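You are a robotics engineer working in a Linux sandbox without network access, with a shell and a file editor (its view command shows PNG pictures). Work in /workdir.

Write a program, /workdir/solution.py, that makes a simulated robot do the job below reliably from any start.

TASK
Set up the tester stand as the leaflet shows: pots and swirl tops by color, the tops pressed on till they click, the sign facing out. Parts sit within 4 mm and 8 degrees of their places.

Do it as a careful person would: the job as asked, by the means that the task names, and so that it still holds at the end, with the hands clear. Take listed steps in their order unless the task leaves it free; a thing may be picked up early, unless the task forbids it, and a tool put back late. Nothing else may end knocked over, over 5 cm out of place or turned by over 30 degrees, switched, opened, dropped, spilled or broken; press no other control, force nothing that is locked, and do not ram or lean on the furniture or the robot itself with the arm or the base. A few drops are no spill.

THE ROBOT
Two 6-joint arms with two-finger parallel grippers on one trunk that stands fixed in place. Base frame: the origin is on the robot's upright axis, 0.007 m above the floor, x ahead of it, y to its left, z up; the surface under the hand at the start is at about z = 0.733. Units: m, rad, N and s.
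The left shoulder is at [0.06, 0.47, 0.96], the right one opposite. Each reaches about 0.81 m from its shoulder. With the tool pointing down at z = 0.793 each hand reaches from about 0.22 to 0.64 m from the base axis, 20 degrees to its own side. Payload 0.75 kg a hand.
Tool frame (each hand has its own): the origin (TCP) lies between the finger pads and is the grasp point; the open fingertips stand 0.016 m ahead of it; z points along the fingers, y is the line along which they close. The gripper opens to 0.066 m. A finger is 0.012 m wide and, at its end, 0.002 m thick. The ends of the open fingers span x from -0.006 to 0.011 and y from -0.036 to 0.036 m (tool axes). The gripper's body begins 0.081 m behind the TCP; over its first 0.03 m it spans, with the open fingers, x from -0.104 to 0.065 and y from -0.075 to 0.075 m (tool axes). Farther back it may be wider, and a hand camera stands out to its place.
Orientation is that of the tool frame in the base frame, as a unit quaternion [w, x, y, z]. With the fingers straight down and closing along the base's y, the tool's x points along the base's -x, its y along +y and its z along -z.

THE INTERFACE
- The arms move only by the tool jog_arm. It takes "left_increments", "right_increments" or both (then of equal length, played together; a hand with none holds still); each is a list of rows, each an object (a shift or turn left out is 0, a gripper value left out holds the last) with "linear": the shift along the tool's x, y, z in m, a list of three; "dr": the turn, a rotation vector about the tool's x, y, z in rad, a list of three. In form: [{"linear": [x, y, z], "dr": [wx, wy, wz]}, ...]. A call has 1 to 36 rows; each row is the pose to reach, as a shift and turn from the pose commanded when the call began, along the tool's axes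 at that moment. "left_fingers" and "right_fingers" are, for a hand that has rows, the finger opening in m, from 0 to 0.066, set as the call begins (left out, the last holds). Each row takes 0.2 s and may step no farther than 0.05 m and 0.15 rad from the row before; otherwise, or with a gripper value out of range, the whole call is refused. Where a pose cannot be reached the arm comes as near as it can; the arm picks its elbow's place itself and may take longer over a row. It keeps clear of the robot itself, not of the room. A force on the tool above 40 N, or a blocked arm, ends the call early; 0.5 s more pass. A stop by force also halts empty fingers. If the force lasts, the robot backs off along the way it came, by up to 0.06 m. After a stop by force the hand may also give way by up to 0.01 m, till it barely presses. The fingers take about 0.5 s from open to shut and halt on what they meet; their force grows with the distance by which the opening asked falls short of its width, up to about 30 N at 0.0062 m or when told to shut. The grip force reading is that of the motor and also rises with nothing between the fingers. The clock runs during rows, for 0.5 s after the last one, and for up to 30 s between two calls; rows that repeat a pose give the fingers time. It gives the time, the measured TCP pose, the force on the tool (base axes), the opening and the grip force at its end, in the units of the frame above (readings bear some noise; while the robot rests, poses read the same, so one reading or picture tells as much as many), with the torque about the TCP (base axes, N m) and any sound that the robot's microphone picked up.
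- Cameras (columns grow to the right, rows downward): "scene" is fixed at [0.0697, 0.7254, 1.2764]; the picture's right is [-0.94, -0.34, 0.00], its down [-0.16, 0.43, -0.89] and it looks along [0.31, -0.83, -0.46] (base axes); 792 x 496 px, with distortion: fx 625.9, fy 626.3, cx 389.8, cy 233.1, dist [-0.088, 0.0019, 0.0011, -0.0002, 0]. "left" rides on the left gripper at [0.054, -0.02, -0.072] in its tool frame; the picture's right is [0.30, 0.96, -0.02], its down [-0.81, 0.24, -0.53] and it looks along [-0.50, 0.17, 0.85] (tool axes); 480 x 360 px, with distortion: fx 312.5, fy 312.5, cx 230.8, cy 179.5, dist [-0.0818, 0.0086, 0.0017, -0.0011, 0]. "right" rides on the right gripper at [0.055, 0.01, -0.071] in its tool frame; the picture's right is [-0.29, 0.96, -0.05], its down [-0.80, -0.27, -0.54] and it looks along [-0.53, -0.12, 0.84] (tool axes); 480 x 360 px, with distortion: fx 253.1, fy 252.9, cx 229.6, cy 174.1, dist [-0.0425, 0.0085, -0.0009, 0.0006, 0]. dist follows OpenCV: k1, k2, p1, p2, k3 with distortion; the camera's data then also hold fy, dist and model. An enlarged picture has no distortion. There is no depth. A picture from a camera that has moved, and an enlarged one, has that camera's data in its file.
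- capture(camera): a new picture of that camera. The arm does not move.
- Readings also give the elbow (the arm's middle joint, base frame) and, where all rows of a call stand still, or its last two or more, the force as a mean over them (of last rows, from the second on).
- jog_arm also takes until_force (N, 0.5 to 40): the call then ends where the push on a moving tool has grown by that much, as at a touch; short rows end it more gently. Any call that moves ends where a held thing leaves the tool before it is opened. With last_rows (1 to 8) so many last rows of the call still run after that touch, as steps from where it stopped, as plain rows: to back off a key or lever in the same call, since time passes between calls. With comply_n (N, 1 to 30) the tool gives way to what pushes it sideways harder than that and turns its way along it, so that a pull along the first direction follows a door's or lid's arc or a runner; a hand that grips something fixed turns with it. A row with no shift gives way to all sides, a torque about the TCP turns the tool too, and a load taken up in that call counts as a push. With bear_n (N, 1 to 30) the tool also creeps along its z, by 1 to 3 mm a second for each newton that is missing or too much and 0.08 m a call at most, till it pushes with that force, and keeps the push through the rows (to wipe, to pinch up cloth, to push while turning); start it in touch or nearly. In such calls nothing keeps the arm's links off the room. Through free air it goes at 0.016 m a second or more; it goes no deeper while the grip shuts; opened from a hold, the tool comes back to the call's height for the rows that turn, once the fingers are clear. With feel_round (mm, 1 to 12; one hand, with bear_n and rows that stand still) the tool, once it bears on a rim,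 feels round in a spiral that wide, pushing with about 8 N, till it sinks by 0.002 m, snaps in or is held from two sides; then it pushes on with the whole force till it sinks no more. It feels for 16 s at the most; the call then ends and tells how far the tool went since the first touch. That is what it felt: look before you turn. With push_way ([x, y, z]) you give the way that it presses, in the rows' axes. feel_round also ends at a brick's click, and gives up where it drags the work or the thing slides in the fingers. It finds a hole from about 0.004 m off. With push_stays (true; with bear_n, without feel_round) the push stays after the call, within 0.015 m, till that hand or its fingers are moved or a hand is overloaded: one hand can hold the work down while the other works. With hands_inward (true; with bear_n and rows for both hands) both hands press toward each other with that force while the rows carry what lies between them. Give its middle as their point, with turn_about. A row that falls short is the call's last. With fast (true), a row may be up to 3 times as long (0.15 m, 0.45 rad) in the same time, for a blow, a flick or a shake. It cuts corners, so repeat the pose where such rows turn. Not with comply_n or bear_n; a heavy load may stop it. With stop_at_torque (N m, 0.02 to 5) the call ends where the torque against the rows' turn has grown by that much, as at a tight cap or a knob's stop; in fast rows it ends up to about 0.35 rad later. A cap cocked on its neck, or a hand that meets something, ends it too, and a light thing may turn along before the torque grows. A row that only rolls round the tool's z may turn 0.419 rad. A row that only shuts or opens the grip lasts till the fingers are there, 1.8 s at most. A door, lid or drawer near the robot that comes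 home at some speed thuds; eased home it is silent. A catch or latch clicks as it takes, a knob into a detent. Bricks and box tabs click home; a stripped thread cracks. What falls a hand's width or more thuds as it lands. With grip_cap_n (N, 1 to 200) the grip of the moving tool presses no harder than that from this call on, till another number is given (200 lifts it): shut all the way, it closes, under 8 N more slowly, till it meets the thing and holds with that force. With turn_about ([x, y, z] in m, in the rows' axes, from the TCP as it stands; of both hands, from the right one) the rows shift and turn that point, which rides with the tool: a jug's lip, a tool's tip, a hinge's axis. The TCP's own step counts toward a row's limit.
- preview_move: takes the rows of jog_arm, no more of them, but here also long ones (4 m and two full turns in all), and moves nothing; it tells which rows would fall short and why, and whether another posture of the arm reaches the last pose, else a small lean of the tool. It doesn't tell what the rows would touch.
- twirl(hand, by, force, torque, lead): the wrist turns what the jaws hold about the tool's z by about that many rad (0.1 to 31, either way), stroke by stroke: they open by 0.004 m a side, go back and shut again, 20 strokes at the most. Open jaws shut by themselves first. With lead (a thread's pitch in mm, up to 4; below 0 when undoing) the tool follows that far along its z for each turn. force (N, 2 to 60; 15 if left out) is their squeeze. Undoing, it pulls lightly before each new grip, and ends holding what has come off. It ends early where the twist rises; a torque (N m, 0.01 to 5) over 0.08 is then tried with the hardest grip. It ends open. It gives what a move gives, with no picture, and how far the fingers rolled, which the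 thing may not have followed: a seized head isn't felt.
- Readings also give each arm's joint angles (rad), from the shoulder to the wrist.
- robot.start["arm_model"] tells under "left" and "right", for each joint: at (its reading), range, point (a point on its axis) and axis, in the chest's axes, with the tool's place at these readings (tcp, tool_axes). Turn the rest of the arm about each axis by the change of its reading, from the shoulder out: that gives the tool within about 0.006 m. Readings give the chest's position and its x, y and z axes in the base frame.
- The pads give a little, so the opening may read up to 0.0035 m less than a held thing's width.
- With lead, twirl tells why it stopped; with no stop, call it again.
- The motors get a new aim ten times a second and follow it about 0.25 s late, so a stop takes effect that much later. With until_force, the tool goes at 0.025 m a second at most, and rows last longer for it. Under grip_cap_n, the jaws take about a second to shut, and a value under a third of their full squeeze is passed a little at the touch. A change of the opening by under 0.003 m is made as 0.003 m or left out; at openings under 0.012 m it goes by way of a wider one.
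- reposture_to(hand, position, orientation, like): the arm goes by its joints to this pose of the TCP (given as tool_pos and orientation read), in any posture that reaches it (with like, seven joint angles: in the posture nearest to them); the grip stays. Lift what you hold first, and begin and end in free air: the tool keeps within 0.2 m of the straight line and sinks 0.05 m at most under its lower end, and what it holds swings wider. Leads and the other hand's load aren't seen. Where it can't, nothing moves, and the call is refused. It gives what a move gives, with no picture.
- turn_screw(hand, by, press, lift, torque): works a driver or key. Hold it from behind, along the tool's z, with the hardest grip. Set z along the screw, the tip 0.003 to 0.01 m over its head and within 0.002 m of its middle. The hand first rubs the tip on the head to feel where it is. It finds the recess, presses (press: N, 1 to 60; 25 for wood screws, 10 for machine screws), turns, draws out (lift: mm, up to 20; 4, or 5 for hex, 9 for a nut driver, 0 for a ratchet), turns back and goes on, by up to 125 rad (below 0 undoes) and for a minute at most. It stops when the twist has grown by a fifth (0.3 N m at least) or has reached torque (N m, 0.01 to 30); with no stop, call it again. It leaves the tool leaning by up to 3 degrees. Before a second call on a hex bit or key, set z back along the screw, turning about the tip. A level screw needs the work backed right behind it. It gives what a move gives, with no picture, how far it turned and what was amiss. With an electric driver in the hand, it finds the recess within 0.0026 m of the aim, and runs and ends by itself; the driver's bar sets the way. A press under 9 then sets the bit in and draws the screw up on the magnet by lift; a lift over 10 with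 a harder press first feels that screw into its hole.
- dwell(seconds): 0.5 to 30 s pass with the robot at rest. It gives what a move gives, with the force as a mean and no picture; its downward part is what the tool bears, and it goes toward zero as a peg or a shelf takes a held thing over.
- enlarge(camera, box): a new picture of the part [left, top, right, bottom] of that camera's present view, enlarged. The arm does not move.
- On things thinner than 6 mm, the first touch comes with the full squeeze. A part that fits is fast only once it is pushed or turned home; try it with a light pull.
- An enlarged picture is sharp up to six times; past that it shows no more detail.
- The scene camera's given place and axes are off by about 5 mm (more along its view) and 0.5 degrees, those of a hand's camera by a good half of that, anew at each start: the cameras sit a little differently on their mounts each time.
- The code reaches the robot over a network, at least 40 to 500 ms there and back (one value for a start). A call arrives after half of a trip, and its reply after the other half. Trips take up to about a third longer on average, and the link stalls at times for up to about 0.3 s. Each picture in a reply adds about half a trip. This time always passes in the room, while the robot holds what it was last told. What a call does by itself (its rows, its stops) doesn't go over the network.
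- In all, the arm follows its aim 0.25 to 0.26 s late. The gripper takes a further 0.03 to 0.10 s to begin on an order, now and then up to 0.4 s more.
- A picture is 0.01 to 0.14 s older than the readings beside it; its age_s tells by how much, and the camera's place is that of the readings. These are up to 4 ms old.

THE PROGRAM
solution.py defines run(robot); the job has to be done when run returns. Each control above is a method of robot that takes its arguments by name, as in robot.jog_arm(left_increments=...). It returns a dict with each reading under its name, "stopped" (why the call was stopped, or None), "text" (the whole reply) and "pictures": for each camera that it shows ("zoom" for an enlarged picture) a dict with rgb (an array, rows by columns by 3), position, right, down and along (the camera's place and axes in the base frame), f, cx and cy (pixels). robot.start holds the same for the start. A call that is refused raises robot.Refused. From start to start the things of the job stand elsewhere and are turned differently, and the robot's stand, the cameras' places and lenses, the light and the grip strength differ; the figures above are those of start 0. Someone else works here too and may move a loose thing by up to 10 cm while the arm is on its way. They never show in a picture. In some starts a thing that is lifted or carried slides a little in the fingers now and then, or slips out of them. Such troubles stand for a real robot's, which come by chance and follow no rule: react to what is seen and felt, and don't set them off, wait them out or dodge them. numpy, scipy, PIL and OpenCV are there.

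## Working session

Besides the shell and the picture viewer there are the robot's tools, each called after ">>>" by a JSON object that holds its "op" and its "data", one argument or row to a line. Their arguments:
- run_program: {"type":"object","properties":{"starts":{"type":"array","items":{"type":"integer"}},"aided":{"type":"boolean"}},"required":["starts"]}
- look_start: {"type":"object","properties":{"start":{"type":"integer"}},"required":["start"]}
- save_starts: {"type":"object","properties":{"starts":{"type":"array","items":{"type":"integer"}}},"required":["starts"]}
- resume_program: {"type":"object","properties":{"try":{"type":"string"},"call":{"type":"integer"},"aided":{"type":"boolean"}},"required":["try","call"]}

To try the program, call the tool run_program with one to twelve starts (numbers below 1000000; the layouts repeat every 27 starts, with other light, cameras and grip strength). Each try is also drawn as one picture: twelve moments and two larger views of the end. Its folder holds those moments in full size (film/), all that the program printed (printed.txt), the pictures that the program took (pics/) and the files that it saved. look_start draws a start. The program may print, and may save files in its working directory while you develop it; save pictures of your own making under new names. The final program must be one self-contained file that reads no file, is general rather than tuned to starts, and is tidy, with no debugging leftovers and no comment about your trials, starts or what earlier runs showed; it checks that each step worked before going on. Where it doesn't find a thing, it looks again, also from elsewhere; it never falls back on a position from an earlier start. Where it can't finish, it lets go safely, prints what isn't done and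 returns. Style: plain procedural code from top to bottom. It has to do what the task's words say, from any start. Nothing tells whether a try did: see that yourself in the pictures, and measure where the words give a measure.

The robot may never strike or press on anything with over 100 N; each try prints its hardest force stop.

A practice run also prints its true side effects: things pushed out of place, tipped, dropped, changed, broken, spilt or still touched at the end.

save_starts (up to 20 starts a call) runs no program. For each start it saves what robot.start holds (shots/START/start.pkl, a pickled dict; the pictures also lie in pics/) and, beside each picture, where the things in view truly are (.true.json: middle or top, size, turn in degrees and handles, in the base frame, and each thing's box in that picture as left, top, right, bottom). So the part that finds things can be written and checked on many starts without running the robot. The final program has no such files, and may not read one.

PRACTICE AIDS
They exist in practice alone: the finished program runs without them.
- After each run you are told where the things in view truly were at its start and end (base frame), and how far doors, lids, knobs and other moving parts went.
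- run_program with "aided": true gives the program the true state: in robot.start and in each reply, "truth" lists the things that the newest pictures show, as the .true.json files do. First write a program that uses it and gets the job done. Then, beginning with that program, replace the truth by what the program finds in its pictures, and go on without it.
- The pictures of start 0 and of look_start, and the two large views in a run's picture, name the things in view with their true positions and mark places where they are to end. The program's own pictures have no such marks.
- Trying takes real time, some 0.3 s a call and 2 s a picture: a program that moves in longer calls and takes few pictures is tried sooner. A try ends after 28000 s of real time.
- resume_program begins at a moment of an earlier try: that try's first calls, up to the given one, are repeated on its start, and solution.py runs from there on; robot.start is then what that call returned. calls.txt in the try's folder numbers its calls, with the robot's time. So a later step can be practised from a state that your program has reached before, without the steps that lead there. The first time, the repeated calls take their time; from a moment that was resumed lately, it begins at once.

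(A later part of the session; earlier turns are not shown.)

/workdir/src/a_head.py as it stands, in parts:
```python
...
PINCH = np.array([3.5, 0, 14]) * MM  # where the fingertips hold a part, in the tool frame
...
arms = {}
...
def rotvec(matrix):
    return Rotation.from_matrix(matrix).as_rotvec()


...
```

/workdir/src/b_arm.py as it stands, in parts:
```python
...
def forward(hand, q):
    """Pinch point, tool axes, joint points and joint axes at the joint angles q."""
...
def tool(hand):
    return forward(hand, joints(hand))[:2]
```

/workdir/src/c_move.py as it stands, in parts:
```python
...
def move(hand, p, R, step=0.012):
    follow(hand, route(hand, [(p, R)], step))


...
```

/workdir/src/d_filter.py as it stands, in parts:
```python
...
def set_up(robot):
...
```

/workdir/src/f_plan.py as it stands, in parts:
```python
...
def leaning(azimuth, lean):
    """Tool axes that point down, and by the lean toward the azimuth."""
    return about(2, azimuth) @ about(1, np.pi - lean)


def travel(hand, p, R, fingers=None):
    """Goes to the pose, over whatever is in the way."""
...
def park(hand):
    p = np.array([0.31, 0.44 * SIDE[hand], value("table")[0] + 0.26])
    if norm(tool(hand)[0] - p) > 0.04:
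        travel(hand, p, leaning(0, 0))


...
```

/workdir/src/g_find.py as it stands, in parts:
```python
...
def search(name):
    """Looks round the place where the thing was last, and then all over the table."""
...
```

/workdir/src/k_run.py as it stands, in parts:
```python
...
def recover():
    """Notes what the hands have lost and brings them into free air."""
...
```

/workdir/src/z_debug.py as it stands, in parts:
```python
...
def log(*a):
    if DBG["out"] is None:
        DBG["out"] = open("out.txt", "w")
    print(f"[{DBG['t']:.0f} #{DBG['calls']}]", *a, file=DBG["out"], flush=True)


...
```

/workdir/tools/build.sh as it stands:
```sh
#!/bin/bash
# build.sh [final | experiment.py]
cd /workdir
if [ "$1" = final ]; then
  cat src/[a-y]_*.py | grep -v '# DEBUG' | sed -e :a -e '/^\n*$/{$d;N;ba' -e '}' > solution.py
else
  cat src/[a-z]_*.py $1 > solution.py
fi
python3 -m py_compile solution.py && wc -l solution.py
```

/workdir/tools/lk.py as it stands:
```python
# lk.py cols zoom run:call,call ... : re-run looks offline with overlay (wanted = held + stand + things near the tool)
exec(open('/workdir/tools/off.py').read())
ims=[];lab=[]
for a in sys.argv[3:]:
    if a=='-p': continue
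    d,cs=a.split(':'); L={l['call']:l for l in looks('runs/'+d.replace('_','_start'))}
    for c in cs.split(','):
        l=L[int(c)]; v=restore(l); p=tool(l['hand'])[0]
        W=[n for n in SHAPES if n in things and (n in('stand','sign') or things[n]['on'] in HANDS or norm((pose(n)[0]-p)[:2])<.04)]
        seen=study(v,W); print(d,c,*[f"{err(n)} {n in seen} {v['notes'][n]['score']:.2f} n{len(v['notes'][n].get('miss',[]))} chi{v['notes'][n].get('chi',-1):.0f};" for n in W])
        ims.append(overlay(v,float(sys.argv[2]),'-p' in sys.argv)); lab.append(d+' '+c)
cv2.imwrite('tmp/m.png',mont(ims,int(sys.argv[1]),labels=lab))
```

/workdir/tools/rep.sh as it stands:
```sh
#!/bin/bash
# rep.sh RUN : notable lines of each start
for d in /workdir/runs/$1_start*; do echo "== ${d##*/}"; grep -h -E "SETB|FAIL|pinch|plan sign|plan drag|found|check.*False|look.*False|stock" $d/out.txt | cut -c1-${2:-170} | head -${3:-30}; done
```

```bash
cd /workdir && tools/rep.sh 019
```

```text
== 019_start1
[46 #28] stock [0.739] [0.983] stand err[-2.3, 5.1, -2.0] tilt 0.0/0 yaw0.1 sign err[1.4, 5.9, -2.8] tilt 0.4/0 yaw0.5 []
[239 #163] servo FAILED 6 [  0.2   0.4 -78.4] turn [ 1.1 -0.6 -0.4] F [-0.4  1.  -0.7]
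[245 #167] look red pot err[14.8, 39.5, 73.6] tilt 1.3/90 False 0.25 chi-1; ['stand']
[245 #167] SETBACK red pot the red pot is not where it was
[255 #171] found red pot err[-1.5, 3.2, -2.0] tilt 88.5/90
[354 #244] servo FAILED 12 [  1.7   0.7 -67.2] turn [ 0.  -1.2  0. ] F [0.  1.6 1.1]
[390 #272] servo FAILED 12 [  1.7   2.9 -92.3] turn [ 4.3 -3.4 -1.5] F [-1.2 -1.3  0.1]
[394 #276] servo FAILED 4 [   0.7   -0.5 -129.5] turn [ 1.2 -1.  -0.5] F [ 1.5  0.5 -1.3]
[399 #279] SETBACK yellow top the yellow top did not go home
[417 #295] servo FAILED 12 [2.2 1.3 2.9] turn [ 0.2 -0.2  0.2] F [ 0.5 -0.5  1.1]
[431 #308] SETBACK yellow top the yellow top did not go home
[438 #312] SETBACK yellow top the yellow top or the stand has shifted
[452 #322] servo FAILED 6 [  0.4  -0.4 -65. ] turn [-0.9  1.7  0.2] F [-3.5 -1.8  0.5]
[457 #326] look yellow top err[-37.8, -111.8, 70.7] tilt 1.9/124 False -0.00 chi-1; []
[457 #326] SETBACK yellow top the yellow top is not where it was
[475 #342] servo FAILED 12 [ 1.5  3.  -0.8] turn [-0.4  0.5  0.2] F [-5.1 -3.3  1.1]
[499 #364] servo FAILED 12 [1.7 0.6 1.6] turn [ 0.8 -0.   0.1] F [-1.8 -2.2  1.3]
[514 #377] SETBACK blue top the blue top did not go home
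[522 #381] SETBACK blue top the blue top or the stand has shifted
[541 #397] servo FAILED 12 [1.7 2.2 1.3] turn [ 0.5 -0.5  0.1] F [-4.7 -4.9  3. ]
[555 #410] SETBACK blue top the blue top did not go home
[562 #414] look blue top err[12.9, 13.1, -3.9] tilt 0.4/86 False 0.72 chi-1; []
[568 #420] servo FAILED 6 [ -1.2  -2.3 -56. ] turn [-0.9  1.2  0.2] F [-3.1 -1.7  1.3]
[573 #424] look blue top err[101.0, 17.1, 61.9] tilt 1.5/123 False 0.15 chi-1; []
[573 #424] SETBACK blue top the blue top is not where it was
[652 #480] found yellow top err[-1.6, 8.0, 9.9] tilt 60.9/123
[670 #495] look yellow top err[-5.0, 11.4, 8.4] tilt 72.8/123 False 0.92 chi-1; []
[670 #495] SETBACK yellow top the yellow top is not where it was
[680 #501] found yellow top err[-9.6, 10.1, -7.4] tilt 150.4/123
[700 #515] servo FAILED 12 [4.5 3.5 1.5] turn [-0.7  0.8 -0.5] F [-2.7 -4.2  1.4]
== 019_start2
[44 #28] stock [0.748] [1.015] stand err[1.8, -2.9, 0.0] tilt 0.0/0 yaw-0.5 sign err[1.4, -4.2, -1.1] tilt 0.3/0 yaw0.5 []
[84 #54] check False red pot err[1.9, -3.5, -0.5] tilt 0.4/0 True 0.97 off[ 0.2 -0.  -0. ];
[112 #77] servo FAILED 4 [-1.5 -0.7 -1.5] turn [ 0.1 -0.4 -0.3] F [ 8.4  9.2 -2.7]
[213 #158] look stand err[1.9, -3.0, -0.4] tilt 0.0/0 yaw-0.6 False 0.96 chi-1; red top err[2.8, -4.3, -1.8] tilt 0.8/0 True 0.93 chi1; []
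[213 #158] SETBACK red top the stand is not where it was
[228 #165] found stand err[1.7, -3.2, -0.4] tilt 0.0/0 yaw-0.6
[237 #168] look stand err[1.7, -3.2, -0.4] tilt 0.0/0 yaw-0.6 False 0.94 chi-1; red top err[2.8, -4.3, -1.5] tilt 0.4/1 True 0.93 chi0; []
[237 #168] SETBACK red top the stand is not where it was
[251 #175] found stand err[1.8, -3.3, -0.4] tilt 0.0/0 yaw-0.6
[260 #178] look stand err[1.8, -3.3, -0.4] tilt 0.0/0 yaw-0.6 False 0.96 chi-1; red top err[2.8, -4.2, -1.9] tilt 1.0/2 True 0.93 chi1; []
[260 #178] SETBACK red top the stand is not where it was
[302 #205] found stand err[1.8, -3.1, -0.4] tilt 0.0/0 yaw-0.6
[340 #233] look stand err[1.9, -3.2, -0.7] tilt 0.0/0 yaw-0.6 False 0.96 chi-1; red top err[2.9, -4.2, -1.8] tilt 1.0/0 True 0.92 chi1; []
[340 #233] SETBACK red top the stand is not where it was
[355 #240] found stand err[2.0, -3.5, -0.7] tilt 0.0/0 yaw-0.6
[444 #306] servo FAILED 12 [ 0.  -0.8 -0.5] turn [-0.2 -0.2 -0.1] F [-2.3  3.6  0.4]
[536 #378] look stand err[1.7, -3.1, -0.6] tilt 0.0/0 yaw-0.5 False 0.87 chi-1; red top err[2.9, -4.4, -1.9] tilt 0.3/1 True 0.93 chi0; ['sign']
[536 #378] SETBACK red top the stand is not where it was
[551 #385] found stand err[1.8, -3.4, -0.6] tilt 0.0/0 yaw-0.6
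[560 #388] look stand err[1.8, -3.4, -0.6] tilt 0.0/0 yaw-0.6 False 0.87 chi-1; red top err[3.3, -5.4, -1.9] tilt 0.5/0 True 0.93 chi0; ['sign']
[560 #388] SETBACK red top the stand is not where it was
[602 #415] found stand err[1.7, -3.2, -0.6] tilt 0.0/0 yaw-0.6
[613 #418] look stand err[1.7, -3.2, -0.6] tilt 0.0/0 yaw-0.6 False 0.88 chi-1; red top err[3.3, -4.6, -1.6] tilt 0.1/1 True 0.93 chi0; ['sign']
[613 #418] SETBACK red top the stand is not where it was
[627 #425] found stand err[1.8, -3.3, -0.7] tilt 0.0/0 yaw-0.6
[661 #449] look stand err[1.8, -3.3, -0.6] tilt 0.0/0 yaw-0.6 False 0.88 chi-1; red top err[3.2, -4.4, -1.3] tilt 0.5/0 True 0.92 chi1; ['sign']
[661 #449] SETBACK red top the stand is not where it was
[676 #456] found stand err[1.8, -3.2, -0.6] tilt 0.0/0 yaw-0.6
[684 #459] look stand err[1.8, -3.2, -0.6] tilt 0.0/0 yaw-0.6 False 0.88 chi-1; red top err[2.3, -5.0, -2.0] tilt 0.3/1 True 0.92 chi0; ['sign']
[684 #459] SETBACK red top the stand is not where it was
== 019_start3
[51 #28] stock [0.733] [1.061] stand err[0.2, 1.8, -1.5] tilt 0.0/0 yaw0.2 sign err[1.5, 3.1, -3.5] tilt 0.6/1 yaw1.0 []
[135 #76] servo FAILED 12 [ 0.1  1.5 -1.5] turn [ 0.4 -0.1  0.1] F [ 5.9  2.8 -1.7]
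[430 #272] servo FAILED 4 [-1.3 -1.6 -2.1] turn [-0.2  0.3 -0. ] F [0.7 1.9 9.4]
[481 #306] servo FAILED 4 [-1.4  1.3 -3.2] turn [ 0.3  0.3 -0.1] F [ 1.  -0.7  7.6]
[492 #313] plan sign 16 [('right', 42, 18, 0), ('left', -42, -50, 3)] take 12.4 rest 11.0
[539 #336] pinch on sign [True, True] [41.822 -0.539 94.198] -16.28459604203518 sign err[0.6, 1.0, -2.4] tilt 31.8/32 yaw0.7
[544 #337] plan sign 0 [('right', 42, 18, 0), ('left', -42, -50, 3)] take 0.0 rest 11.0
[581 #353] pinch on sign [True, True] [-41.61   -0.34   85.625] -48.334644945459175 sign err[1.3, 0.5, -0.5] tilt 54.3/54 yaw0.0
[586 #354] plan sign 0 [('left', -42, -50, 3)] take 0.0 rest 3.6
[619 #371] servo FAILED 12 [-0.6 -0.  -1.8] turn [ 0.   0.1 -0. ] F [ 3.7 -7.2 -1.8]
[639 #382] check True red top err[0.3, 1.8, -1.3] tilt 0.2/0 False 0.00 off[-0.3  0.3 -0.2]; orange top err[0.6, 1.6, -1.2] tilt 0.0/0 True 0.87 off[-0.  -0.1 -0.1]; yell
== 019_start5
[48 #28] stock [0.731] [0.955] stand err[1.1, -1.3, -0.1] tilt 0.0/0 yaw0.0 sign err[0.4, -2.4, -1.7] tilt 1.2/1 yaw0.2 []
[254 #172] SETBACK blue top the blue top did not go home
[261 #176] look stand err[1.4, -1.0, 0.5] tilt 0.0/0 yaw-0.0 False 0.50 chi-1; blue top err[1.7, -1.8, -17.8] tilt 9.2/8 True 0.74 chi39; []
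[261 #176] SETBACK blue top the stand is not where it was
[277 #183] found stand err[1.0, -1.0, 0.5] tilt 0.0/0 yaw0.1
[287 #186] look stand err[1.0, -1.0, 0.5] tilt 0.0/0 yaw0.1 False 0.37 chi-1; blue top err[-0.7, 0.6, -17.0] tilt 0.2/2 False 0.64 chi-1; []
[287 #186] SETBACK blue top the stand is not where it was
[303 #193] found stand err[1.0, -0.9, 0.5] tilt 0.0/0 yaw0.1
[319 #202] servo FAILED 6 [-1.4  1.1 -2.7] turn [ 0.2  0.5 -0.2] F [ 2.3 -0.8  7.2]
[324 #206] look blue top err[-1.5, -1.1, -20.4] tilt 0.0/0 False 0.84 chi-1; []
[324 #206] SETBACK blue top the blue top is not where it was
[468 #309] found blue top err[4.5, 4.6, -28.4] tilt 107.2/0
[468 #309] SETBACK blue top there is no way to bring the blue top to its place
[471 #311] SETBACK blue top there is no way to bring the blue top to its place
[474 #313] SETBACK blue top there is no way to bring the blue top to its place
[474 #313] SETBACK blue top there is no way to bring the blue top to its place
[474 #313] SETBACK blue top there is no way to bring the blue top to its place
[474 #313] SETBACK blue top there is no way to bring the blue top to its place
== 019_start6
[50 #28] stock [0.743] [1.08] stand err[-1.0, -0.5, -1.5] tilt 0.0/0 yaw-0.0 sign err[-0.4, -0.7, -2.5] tilt 0.6/1 yaw0.4 []
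[248 #161] look stand err[-0.8, -0.1, -1.8] tilt 0.0/0 yaw-0.0 False 0.96 chi-1; red top err[0.2, -0.2, -2.7] tilt 1.3/0 True 0.94 chi0; []
[248 #161] SETBACK red top the stand is not where it was
[265 #168] found stand err[-0.6, 0.1, -1.8] tilt 0.0/0 yaw-0.1
[275 #171] look stand err[-0.6, 0.1, -1.8] tilt 0.0/0 yaw-0.1 False 0.96 chi-1; red top err[-0.1, -1.0, -2.2] tilt 0.7/1 True 0.94 chi0; []
[275 #171] SETBACK red top the stand is not where it was
[292 #178] found stand err[-0.8, -0.2, -1.8] tilt 0.0/0 yaw-0.1
[302 #181] look stand err[-0.8, -0.2, -1.8] tilt 0.0/0 yaw-0.1 False 0.96 chi-1; red top err[-0.4, -1.3, -2.2] tilt 0.5/1 True 0.94 chi0; []
[302 #181] SETBACK red top the stand is not where it was
[352 #208] found stand err[-0.8, -0.2, -1.7] tilt 0.0/0 yaw-0.1
[418 #244] check False red top err[-1.0, -0.2, -1.2] tilt 0.1/0 True 0.92 off[ 0.2 -0.1 -0.2];
[565 #338] look stand err[-0.9, -0.0, -1.2] tilt 0.0/0 yaw0.0 True 0.95 chi0; blue top err[-1.6, 0.2, -1.2] tilt 0.4/1 False 0.89 chi-1; []
[584 #352] plan sign 14 [('right', 0, 18, 3)] take 8.1 rest 0.5
[606 #363] SETBACK sign the fingers have no good hold on the sign
[611 #366] plan sign 14 [('right', 0, 18, 3)] take 8.2 rest 0.5
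[651 #389] pinch on sign [True, True] [ 0.134 -0.902 90.293] 18.557832822471806 sign err[-0.3, -0.7, -2.4] tilt 33.2/33 yaw0.2
[656 #390] plan sign 0 [('right', 0, 18, 3)] take 0.0 rest 0.5
[686 #408] check True red top err[-1.3, 0.1, -0.7] tilt 0.2/0 False 0.00 off[ 0.3  0.  -0.3]; orange top err[-0.5, -0.1, -0.5] tilt 0.1/0 False 0.97 off[ 0.1  0.5 -0.1]; 
[689 #410] check True red top err[-1.4, 0.1, -0.8] tilt 0.3/0 True 0.92 off[ 0.4  0.  -0.4]; orange top err[-0.5, -0.0, -0.5] tilt 0.1/0 False 0.89 off[ 0.1  0.5 -0.1]; b
[698 #413] check True orange top err[-0.6, -0.0, -0.5] tilt 0.1/0 False 0.00 off[ 0.1  0.5 -0.1]; blue top err[-1.5, 0.2, -0.5] tilt 0.1/0 False 0.93 off[ 0.6 -0.  -0.1];
== 019_start8
[45 #28] stock [0.743] [0.995] stand err[-2.7, 1.2, -1.3] tilt 0.0/0 yaw0.0 sign err[-2.1, 1.2, -2.8] tilt 0.4/0 yaw0.0 []
[89 #52] look yellow pot err[-53.2, 76.9, -0.9] tilt 0.0/0 False 0.01 chi-1; []
[89 #52] SETBACK yellow pot the yellow pot is not where it was
[98 #58] found yellow pot err[-4.0, 1.7, -1.0] tilt 0.0/0
[174 #119] plan drag (np.float64(0.7205475568687195), 'left', array([-0.05 ,  0.043,  0.036]), array([[-0.951,  0.034,  0.309],
[185 #129] servo FAILED 3 [-3.8 -3.9  0.7] turn [-0.4 -0.3 -0.5] F [ 9.9 -4.7 -0.6]
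[188 #132] servo FAILED 3 [-5.2 -6.3  0.7] turn [-0.2 -0.1 -0.8] F [ 8.4 -1.4 -0.4]
[190 #135] servo FAILED 3 [-1.5 -3.7  0.7] turn [-0.4 -0.4 -0.5] F [ 5.5  2.9 -0.2]
[195 #139] servo FAILED 3 [3.9 2.2 0.6] turn [-0.  -0.4  0.3] F [-2.4  2.   1.2]
[209 #147] found stand err[-2.4, 1.7, -0.8] tilt 0.0/0 yaw0.5
[264 #186] look stand err[-2.9, 1.5, -0.6] tilt 0.0/0 yaw0.5 False 0.95 chi-1; blue top err[-2.5, 1.1, -1.1] tilt 1.0/0 True 0.92 chi1; []
[264 #186] SETBACK blue top the stand is not where it was
[280 #193] found stand err[-3.2, 1.4, -0.6] tilt 0.0/0 yaw0.5
[289 #196] look stand err[-3.2, 1.4, -0.6] tilt 0.0/0 yaw0.5 False 0.95 chi-1; blue top err[-2.6, 1.3, -1.3] tilt 0.9/1 True 0.92 chi1; []
[289 #196] SETBACK blue top the stand is not where it was
[333 #223] found stand err[-3.1, 1.6, -0.6] tilt 0.0/0 yaw0.5
[345 #226] look stand err[-3.0, 1.6, -0.6] tilt 0.0/0 yaw0.5 False 0.95 chi-1; blue top err[-2.4, 1.1, -1.4] tilt 0.8/2 True 0.91 chi0; ['sign']
[345 #226] SETBACK blue top the stand is not where it was
[360 #233] found stand err[-3.0, 1.3, -0.6] tilt 0.0/0 yaw0.5
[407 #262] look stand err[-3.0, 1.3, -0.6] tilt 0.0/0 yaw0.5 False 0.95 chi-1; blue top err[-2.8, 1.4, -1.8] tilt 1.1/0 True 0.91 chi0; []
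[407 #262] SETBACK blue top the stand is not where it was
[422 #269] found stand err[-3.1, 1.3, -0.6] tilt 0.0/0 yaw0.5
[541 #357] servo FAILED 4 [-1.1  1.2 -2.3] turn [0.3 0.4 0.1] F [ 2.1 -1.4  7.3]
[553 #369] SETBACK orange top the orange top did not go home
[575 #387] SETBACK orange top the orange top did not go home
[582 #391] look stand err[-2.0, 0.7, -0.5] tilt 0.0/0 yaw0.3 True 0.76 chi3; orange top err[-3.5, 1.7, -18.8] tilt 0.1/2 False 0.65 chi-1; []
[597 #404] SETBACK orange top the orange top did not go home
[621 #417] check True orange pot err[-190.4, -338.5, 25.1] tilt 0.2/0 False 0.47 off[ 0.  -0.6  0.2];
[624 #419] check True orange pot err[-190.6, -338.4, 25.1] tilt 0.2/0 False 0.51 off[ 0.  -0.6  0.2];
[632 #422] check True orange pot err[-190.6, -338.3, 25.1] tilt 0.2/0 False 0.54 off[ 0.  -0.6  0.1];
```

```bash
cd /workdir
awk '$1>=150 && $1<=165' runs/019_start1/moves.txt | cut -c1-150; echo; grep -B16 -m1 "did not go home" runs/019_start5/out.txt | cut -c1-150; echo;  grep -B14 -m1 "did not go home" runs/019_start8/out.txt | cut -c1-150
```

```text
151 224.0 right [ 681.  -141.6  758.9] [ -1. -10. -20.   3.  -7.  -3.] [-4.6 -3.   3.4] 0.0449 0.0 [ 0.61  1.34  0.65 -0.76  0.62 -2.02]
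152 224.9 right [ 681.8 -141.   755.7] [  0. -10. -15.  -5. -10.   6.] [-4.9 -3.7  1.1] 0.0449 0.1 [ 0.61  1.35  0.64 -0.76  0.62 -2.02]
153 226.4 right [ 682.3 -140.5  756.1] [  0. -24.  -8.   2.   1.  -5.] [2.4 1.7 1.8] 0.032 33.2 [ 0.61  1.35  0.64 -0.76  0.61 -2.02]
154 228.2 right [ 679.9 -141.6  791.7] [ -0. -40. -12.   1.   4.  -9.] [ 4.8  3.5 -2.7] 0.032 33.4 [ 0.61  1.27  0.67 -0.71  0.65 -2.08]
156 232.3 right [347.9   1.1 822. ] [ -5.  64. -14. -27. -50.  51.] [ 0.1 -0.1  1.5] 0.032 33.6 [ 1.3   1.04  1.03 -0.85  1.21 -1.2 ]
158 234.2 right [347.3  -3.8 828.6] [ -9.  26. -10. -18. -53.  56.] [-0.7  0.7 -1.9] 0.032 33.2 [ 1.3   1.03  1.02 -0.84  1.24 -1.24]
159 235.0 right [349.3  -3.8 833. ] [ -9.  30. -17. -16. -46.  48.] [-0.5 -0.3 -1.9] 0.032 33.2 [ 1.3   1.02  1.02 -0.84  1.25 -1.25]
160 235.9 right [350.6  -2.5 835. ] [ -8.  29. -11. -19. -49.  54.] [-0.9 -0.4 -1.9] 0.032 33.0 [ 1.3   1.02  1.01 -0.83  1.25 -1.26]
161 236.9 right [350.4  -1.4 835.8] [ -4.  33.  -0. -21. -51.  57.] [ 1.3  4.3 -1.8] 0.032 32.5 [ 1.3   1.02  1.01 -0.83  1.25 -1.26]
162 237.8 right [350.4  -1.6 834.8] [ -5.  39.   1. -22. -51.  62.] [ 0.9  4.7 -1.1] 0.032 33.3 [ 1.3   1.02  1.01 -0.83  1.24 -1.26]
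163 238.6 right [350.3  -0.8 834.7] [ -5.  47.  -0. -25. -56.  67.] [-0.4  1.  -0.7] 0.032 33.5 [ 1.3   1.02  1.01 -0.83  1.24 -1.26]
164 240.5 right [349.4  -4.2 860.1] [ -0.  21.   1. -16. -51.  54.] [-0.2  0.4 -2.4] 0.032 33.0 [ 1.3   0.98  1.   -0.82  1.29 -1.31]
165 242.2 right [348.7  -6.2 886.2] [  0.  13.  19. -17. -58.  62.] [ 1.5  1.2 -2.3] 0.0449 0.0 [ 1.3   0.94  0.98 -0.8   1.35 -1.37]

[223 #147] servo ok 2 [-1.2 -0.3 -0.5] turn [-0.   0.6 -0.2] F [-2.9  1.6  1.2]
[223 #148] look blue top err[2.6, -1.0, 0.7] tilt 0.0/0 True 0.93 chi1; []
[225 #150] servo ok 2 [ 0.9 -0.3  0.7] turn [-0.4  0.2 -0.3] F [-4.3  0.3  0.8]
[229 #153] look blue top err[2.2, -1.7, 0.7] tilt 0.4/0 True 0.92 chi0; []
[234 #155] look stand err[1.4, -1.0, 0.5] tilt 0.0/0 yaw-0.0 True 0.95 chi3; blue top err[0.6, -2.2, -0.8] tilt 0.7/0 True 0.91 chi1; []
[242 #162] servo ok 7 [ 0.4 -0.4 -0.3] turn [-0.1  0.  -0. ] F [-2.3  2.4  1. ]
[243 #163] servo ok 1 [1.  0.1 0.4] turn [-0.1 -0.4 -0.1] F [-4.3  3.   1. ]
[245 #164] press 10 [-1.3  1.5 -0.3] [ 2.8 -2.8 13. ]
[246 #165] press 13 [-1.2  1.7 -0.3] [ 3.  -2.9 14.6]
[247 #166] press 16 [-1.1  1.7 -0.4] [ 0.6 -0.8 16.7]
[248 #167] press 19 [-1.2  2.  -0.6] [ 0.7  0.5 19.3]
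[249 #168] press 22 [-1.9  3.  -1.8] [ 3.9 -5.1 18.4]
[251 #169] press 25 [-3.9  4.9 -8.7] [ 1.7 -2.2 20.7]
[252 #170] press 28 [-3.6  4.6 -8.9] [-3.7  5.4 28. ]
[253 #171] press 31 [ -3.9   5.1 -10.3] [-0.3 -1.3 29.1]
[254 #172] press 34 [ -5.    6.3 -13.7] [ 0.6  1.  32.4]
[254 #172] SETBACK blue top the blue top did not go home

[537 #353] servo ok 8 [-0.2 -0.5 -0.6] turn [-0.1  0.1 -0.2] F [-2.4  2.8  1. ]
[541 #357] servo FAILED 4 [-1.1  1.2 -2.3] turn [0.3 0.4 0.1] F [ 2.1 -1.4  7.3]
[542 #358] press 10 [ 0.6 -0.3  4.3] [ 4.1 -4.7 13. ]
[543 #359] press 13 [ 0.6 -0.4  3.8] [ 0.9 -0.1 14.1]
[544 #360] press 16 [ 0.7 -0.6  2.3] [ 1.6 -3.7 15.4]
[545 #361] press 19 [ 1.  -0.9  1.8] [ 2.6 -2.4 18.2]
[546 #362] press 22 [ 1.7 -1.5  0.9] [ 0.8 -2.6 22.7]
[547 #363] press 25 [ 1.8 -2.5  0.7] [ 0.9 -0.8 26.4]
[548 #364] press 28 [ 1.8 -2.8  0.7] [ 2.1 -1.8 26.7]
[549 #365] press 31 [ 1.9 -2.8  0.4] [-1.3  2.4 27.9]
[550 #366] press 34 [ 1.6 -2.5  0.1] [ 0.6 -3.1 28.9]
[551 #367] press 37 [ 1.  -2.  -0.7] [ 0.9 -0.3 29.1]
[552 #368] press 40 [ -1.6   1.9 -13.5] [ 7.2 -6.8 27.1]
[553 #369] press 43 [ -1.2   1.3 -16.5] [-7.4  7.9 37. ]
[553 #369] SETBACK orange top the orange top did not go home
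```

```bash
cd /workdir && python3 tools/lk.py 2 1.6 019_2:54,158,378 019_6:161
```

```text
019_2 54 stand err[1.8, -2.5, -0.3] tilt 0.0/0 yaw-0.5 False 0.97 n0 chi-1; sign err[1.8, -3.9, -1.4] tilt 0.4/0 yaw0.5 False 0.00 n0 chi-1; red pot err[1.9, -3.5, -0.5] tilt 0.4/0 True 0.97 n87 chi1;
019_2 158 stand err[1.9, -3.0, -0.5] tilt 0.0/0 yaw-0.6 False 0.96 n0 chi-1; sign err[0.7, -4.5, -1.0] tilt 0.4/0 yaw0.0 False 0.43 n0 chi-1; red pot err[1.9, -4.0, -0.7] tilt 0.3/0 True 0.96 n75 chi1; red top err[2.8, -4.4, -1.8] tilt 0.8/0 True 0.93 n68 chi1;
019_2 378 stand err[1.9, -3.2, -0.6] tilt 0.0/0 yaw-0.6 False 0.87 n0 chi-1; sign err[0.6, -4.7, -1.3] tilt 0.4/0 yaw0.1 True 0.60 n28 chi0; red pot err[1.8, -4.3, -0.9] tilt 0.4/0 True 0.95 n83 chi3; red top err[2.9, -4.3, -2.0] tilt 0.3/1 True 0.93 n63 chi1;
019_6 161 stand err[-0.8, -0.1, -1.8] tilt 0.0/0 yaw-0.0 False 0.96 n0 chi-1; sign err[-0.3, -0.2, -2.5] tilt 0.6/1 yaw0.4 False 0.92 n0 chi-1; red pot err[-0.8, -0.4, -2.3] tilt 0.8/0 True 0.96 n81 chi5; red top err[0.2, -0.2, -2.6] tilt 1.3/0 True 0.94 n68 chi1;
```

View /workdir/tmp/m.png

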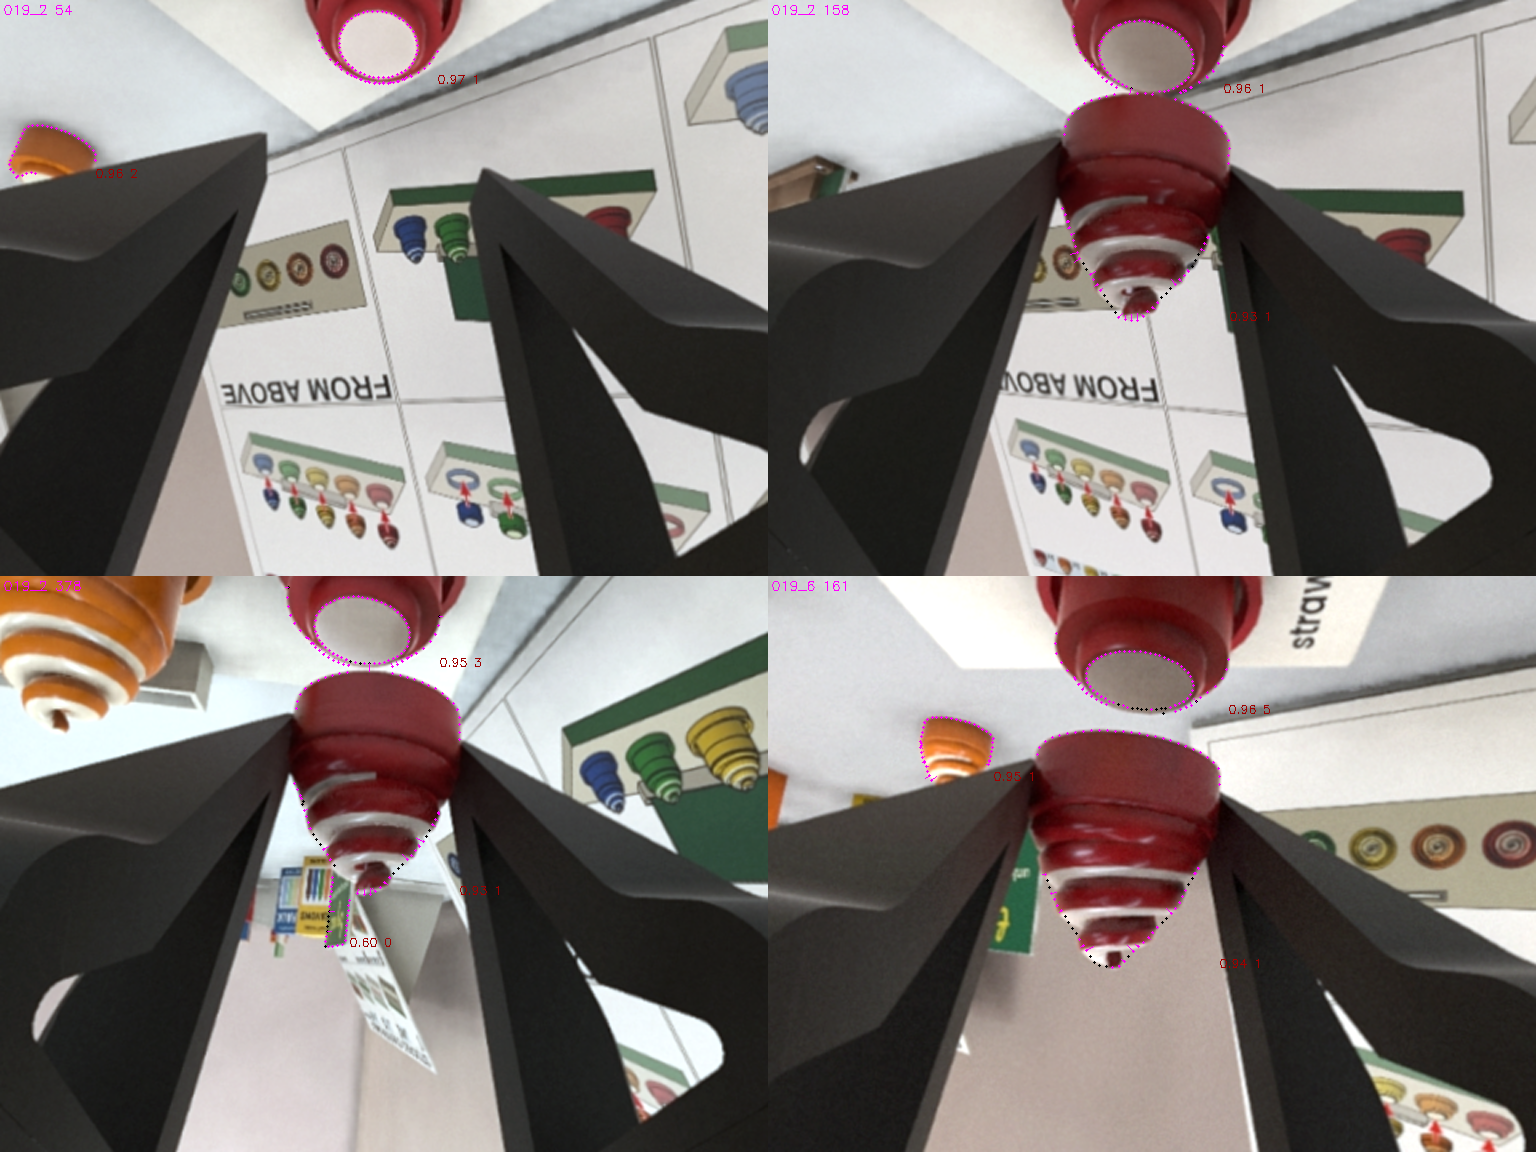

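```bash
cd /workdir && cat > tools/pr.py <<'E'
import sys,glob,re
for d in sorted(sum((glob.glob(f'/workdir/runs/{r}_start*') for r in sys.argv[1:]),[])):
    print('==',d[-11:]); row=[]; name=''; first=''
    for l in open(d+'/out.txt'):
        m=re.search(r"plan (\w+) top \('(\w)\w+', np.float64\(([-\d.e]+)",l)
        if m: name=f"{m[1]:6s} {m[2]} {float(m[3])*57.3:3.0f}"
        m=re.search(r'press (\d+) \[(.*?)\] \[(.*?)\]',l)
        if m:
            p=list(map(float,m[2].split())); f=list(map(float,m[3].split())); row.append(f"{f[2]:.0f}N:{p[2]:.1f}({(p[0]**2+p[1]**2)**.5:.0f})")
        elif 'snap' in l: row.append('SNAP')
        elif row and ('check' in l or 'SETB' in l or 'look' in l): print(name,*row); row=[]
E
python3 tools/pr.py 019; grep -n -E "^ *15[4-7]\b" runs/019_start1/calls.txt | cut -c1-400; sed -n '/#156\]/p' runs/019_start1/out.txt | cut -c1-300; grep "plan red pot" runs/019_start1/out.txt | head -1
```

```text
== /019_start1
green  l  10 10N:-0.3(1) 17N:-0.6(0) 20N:-0.6(1) SNAP 22N:-1.9(1)
yellow r  36 0N:121.2(21) 1N:111.9(25) -2N:94.2(32)
yellow r  28 5N:1.6(15) 7N:0.9(15) 10N:-0.5(15) 13N:-1.0(15) 13N:-3.0(16) 14N:-9.5(19) 23N:-10.1(19) 21N:-13.3(21) 25N:-13.5(21) 26N:-13.5(21) 28N:-13.6(21) 35N:-13.8(21)
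blue   r  28 4N:2.5(17) 5N:2.2(19) 8N:1.6(19) 7N:0.7(21) 11N:0.1(21) 12N:-1.5(22) 16N:-2.9(23) 13N:-15.0(30) 26N:-15.1(29) 30N:-15.5(29) 24N:-16.3(30) 28N:-19.7(31)
blue   r  20 2N:2.6(16) 2N:1.7(16) 3N:0.6(15) 5N:0.0(14) 10N:-0.7(13) 12N:-1.0(14) 14N:-1.7(14) 13N:-5.5(17) 21N:-6.4(16) 23N:-7.2(16) 18N:-8.2(17) 24N:-20.3(25)
orange l  20 12N:-0.2(0) SNAP 16N:-1.4(0)
red    l   0 15N:1.8(0) SNAP 17N:0.8(0)
== /019_start2
orange r  45 13N:-0.4(1) 13N:-0.5(1) 17N:-0.6(1) 18N:-0.8(1) 21N:-0.9(1) 22N:-0.9(1) SNAP 22N:-1.7(1)
yellow l  10 13N:0.1(1) SNAP 15N:-1.1(1)
green  r  20 13N:-0.0(1) SNAP 15N:-1.1(1)
blue   l   0 14N:-0.5(1) SNAP 18N:-1.2(0)
== /019_start3
blue   r  36 14N:0.1(2) SNAP 15N:-0.7(2)
green  l  45 11N:-0.1(2) SNAP 15N:-1.1(1)
yellow r  28 11N:-0.2(2) 15N:-0.3(2) 17N:-0.4(2) 19N:-0.6(2) SNAP 19N:-1.4(1)
orange r  10 10N:0.8(0) SNAP 16N:-0.5(0)
red    l  28 13N:4.3(1) 14N:-0.4(3) SNAP 16N:-1.7(2)
== /019_start5
blue   l  36 13N:-0.3(2) 15N:-0.3(2) 17N:-0.4(2) 19N:-0.6(2) 18N:-1.8(4) 21N:-8.7(6) 28N:-8.9(6) 29N:-10.3(6) 32N:-13.7(8)
green  r  10 12N:-0.2(1) SNAP 17N:-1.4(1)
yellow r  10 13N:0.3(2) 17N:0.0(1) SNAP 18N:-1.0(1)
orange r   0 SNAP 10N:-0.9(0)
red    r  20 8N:-0.2(2) SNAP 12N:-1.4(1)
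== /019_start6
red    l  45 11N:-0.4(2) 15N:-0.7(2) SNAP 16N:-1.2(1)
orange r  20 10N:0.1(1) 15N:-0.2(1) SNAP 18N:-1.1(0)
yellow l  20 13N:-0.0(1) 14N:-0.1(1) SNAP 19N:-1.3(1)
green  r  10 SNAP 10N:0.0(0)
blue   l   0 16N:-0.1(1) 17N:-0.3(1) 21N:-0.5(1) SNAP 21N:-1.1(1)
== /019_start8
green  r  36 11N:0.2(1) 15N:-0.0(1) SNAP 17N:-1.0(1)
yellow r  20 13N:0.4(1) 17N:0.3(1) 20N:0.5(1) 20N:0.4(1) SNAP 24N:-0.6(1)
orange l  20 13N:4.3(1) 14N:3.8(1) 15N:2.3(1) 18N:1.8(1) 23N:0.9(2) 26N:0.7(3) 27N:0.7(3) 28N:0.4(3) 29N:0.1(3) 29N:-0.7(2) 27N:-13.5(2) 37N:-16.5(2)
orange l  20 5N:-10.1(5) 12N:-16.9(5) 22N:-17.0(4) 22N:-17.2(4) 25N:-17.2(4) 25N:-17.3(4) 25N:-17.3(4) 28N:-17.4(4) 31N:-17.4(4) 35N:-17.6(4)
orange l  20 5N:-10.5(6) 14N:-17.0(5) 21N:-17.3(5) 22N:-17.2(5) 22N:-17.3(5) 26N:-17.3(5) 27N:-17.4(5) 32N:-17.4(5) 32N:-17.5(5) 37N:-17.7(5)
154:154 228.2 s jog_arm
155:155 228.4 s capture
156:156 232.3 s jog_arm
157:157 232.5 s capture
[207 #144] plan red pot ('right', np.float64(-0.7853981633974483)) 16 [ 0.35 -0.    0.74] [18.796  1.271] 28.168728837513974
```

```bash
cd /workdir
cat > tmp/exp.py <<'E'
def run(robot):
    set_up(robot); recover(); park('left')
    h='right'
    for y,lean,az in [(-.45,0,0),(-.3,0,0),(-.15,0,0),(0,0,0),(0,0,1.57),(0,0,3.1),(0,.6,0),(0,-.6,3.1),(.08,0,1.2),(-.15,.6,0),(-.3,.6,0)]:
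        p0,R0,_,_=forward(h,arms[h]['command']); R=leaning(az,lean)
        xs=np.arange(.30,.08,-.01)+.214*abs(np.sin(lean))
        rows=[{"linear":(R0.T@(np.array([x,y,.76])-R@PINCH-p0)+PINCH).tolist(),"dr":rotvec(R0.T@R).tolist()} for x in xs]
        log(y,lean,az,robot.preview_move(right_increments=rows)['text'][:330])
    R=leaning(0,.6)
    travel(h,np.array([.42,0,.86]),R)
    global log_play
    log_play=lambda hand,reply: log(reply['text'],reply.keys())
    move(h,np.array([.28,0,.83]),R); log(tool(h)[0])
    move(h,np.array([.42,0,.86]),R); log(tool(h)[0])
E
tools/build.sh tmp/exp.py
```

```text
1630 solution.py
```

>>> {"op": "run_program", "data": {
  "starts": [8],
  "aided": true
}}

```text
start 8: the program ran to its end; ended at 16 s after 17 calls; force stops 0; side effects: none; picture: runs/020_start8/film.png
truly, at the start (base frame, m): tester stand middle [0.542, 0.015, 0.766], turned -2.0 degrees; red tester pot middle [0.333, 0.352, 0.757], turned -80.0 degrees; orange tester pot middle [0.503, 0.328, 0.757], turned -149.0 degrees; yellow tester pot middle [0.609, 0.33, 0.757], turned 153.0 degrees; green tester pot middle [0.343, -0.073, 0.757], turned -147.0 degrees; blue tester pot middle [0.478, -0.225, 0.757], turned 123.0 degrees; tester sign middle [0.665, -0.245, 0.803], turned -97.0 degrees; red swirl top middle [0.592, -0.192, 0.762], turned 88.0 degrees; orange swirl top middle [0.521, 0.174, 0.762], turned 17.0 degrees; yellow swirl top middle [0.425, -0.115, 0.762], turned -167.0 degrees; green swirl top middle [0.425, -0.182, 0.762], turned 11.0 degrees; blue swirl top middle [0.593, 0.111, 0.762], turned -50.0 degrees; glue stick pack middle [0.516, -0.388, 0.792], turned -89.0 degrees; shelf divider middle [0.42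, -0.435, 0.774], turned -97.0 degrees; shelf divider middle [0.431, -0.477, 0.774], turned -98.0 degrees; shelf divider middle [0.41, -0.515, 0.774], turned -97.0 degrees
truly, at the end (base frame, m): tester stand middle [0.542, 0.015, 0.766], turned -2.0 degrees; red tester pot middle [0.333, 0.352, 0.757], turned -80.0 degrees; yellow tester pot middle [0.609, 0.33, 0.757], turned 153.0 degrees; green tester pot middle [0.343, -0.073, 0.757], turned -147.0 degrees; blue tester pot middle [0.478, -0.225, 0.757], turned 123.0 degrees; tester sign middle [0.665, -0.245, 0.803], turned -97.0 degrees; red swirl top middle [0.592, -0.192, 0.762], turned 88.0 degrees; orange swirl top middle [0.521, 0.174, 0.762], turned 17.0 degrees; yellow swirl top middle [0.425, -0.115, 0.762], turned -167.0 degrees; green swirl top middle [0.425, -0.182, 0.762], turned 11.0 degrees; blue swirl top middle [0.593, 0.111, 0.762], turned -50.0 degrees; glue stick pack middle [0.516, -0.388, 0.792], turned -89.0 degrees; leaflet middle [0.854, 0.08, 0.887], turned -99.0 degrees
```

```bash
cd /workdir && grep -v -E "^(left|right|chest)" runs/020_start8/out.txt | cut -c1-420
```

```text
[5 #3] -0.45 0 0 right hand would fall short: row 9, 10, 11, 12, 13, 14, 15, 16, 17, 18, 19, 20, 21, 22 (row 9: the arm would meet the robot's body; short by 0.012 m and 0.0 rad; no clear posture reaches the last pose from here)
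[5 #3] -0.3 0 0 right hand would fall short: row 12, 13, 14, 15, 16, 17, 18, 19, 20, 21, 22 (row 12: the arm would meet the robot's body; short by 0.013 m and 0.0 rad; no clear posture reaches the last pose from here)
[5 #3] -0.15 0 0 right hand would fall short: row 12, 13, 14, 15, 16, 17, 18, 19, 20, 21, 22 (row 12: the arm would meet the robot's body; short by 0.013 m and 0.0 rad; no clear posture reaches the last pose from here)
[5 #3] 0 0 0 right hand would fall short: row 12, 13, 14, 15, 16, 17, 18, 19, 20, 21, 22 (row 12: the arm would meet the robot's body; short by 0.013 m and 0.0 rad; no clear posture reaches the last pose from here)
[5 #3] 0 0 1.57 right hand would fall short: row 8, 9, 10, 11, 12, 13, 14, 15, 16, 17, 18, 19, 20, 21, 22 (row 8: the arm would meet the robot's body; short by 0.009 m and 0.0 rad; no clear posture reaches the last pose from here)
[5 #3] 0 0 3.1 right hand would fall short: row 11, 12, 13, 14, 15, 16, 17, 18, 19, 20, 21, 22 (row 11: the arm would meet the robot's body; short by 0.012 m and 0.0 rad; no clear posture reaches the last pose from here)
[5 #3] 0 0.6 0 right hand would fall short: row 16, 17, 18, 19, 20, 21, 22 (row 16: the arm would meet the robot's body; short by 0.013 m and 0.0 rad; no clear posture reaches the last pose from here)
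[5 #3] 0 -0.6 3.1 right hand would fall short: row 9, 10, 11, 12, 13, 14, 15, 16, 17, 18, 19, 20, 21, 22 (row 9: the arm would meet the robot's body; short by 0.009 m and 0.0 rad; no clear posture reaches the last pose from here)
[5 #3] 0.08 0 1.2 right hand would fall short: row 1, 8, 9, 10, 11, 12, 13, 14, 15, 16, 17, 18, 19, 20, 21, 22 (row 1: joint 2 at its end (1 is at the shoulder); short by 0.004 m and 0.017 rad; no clear posture reaches the last pose from here)
[5 #3] -0.15 0.6 0 right hand would fall short: row 16, 17, 18, 19, 20, 21, 22 (row 16: the arm would meet the robot's body; short by 0.012 m and 0.0 rad; no clear posture reaches the last pose from here)
[5 #3] -0.3 0.6 0 right hand would fall short: row 16, 17, 18, 19, 20, 21, 22 (row 16: the arm would meet the robot's body; short by 0.013 m and 0.0 rad; no clear posture reaches the last pose from here)
[9 #4] t: 12.2
[9 #4] [0.279 0.001 0.829]
[9 #4] t: 15.6
[9 #4] [ 0.42  -0.001  0.857]
```

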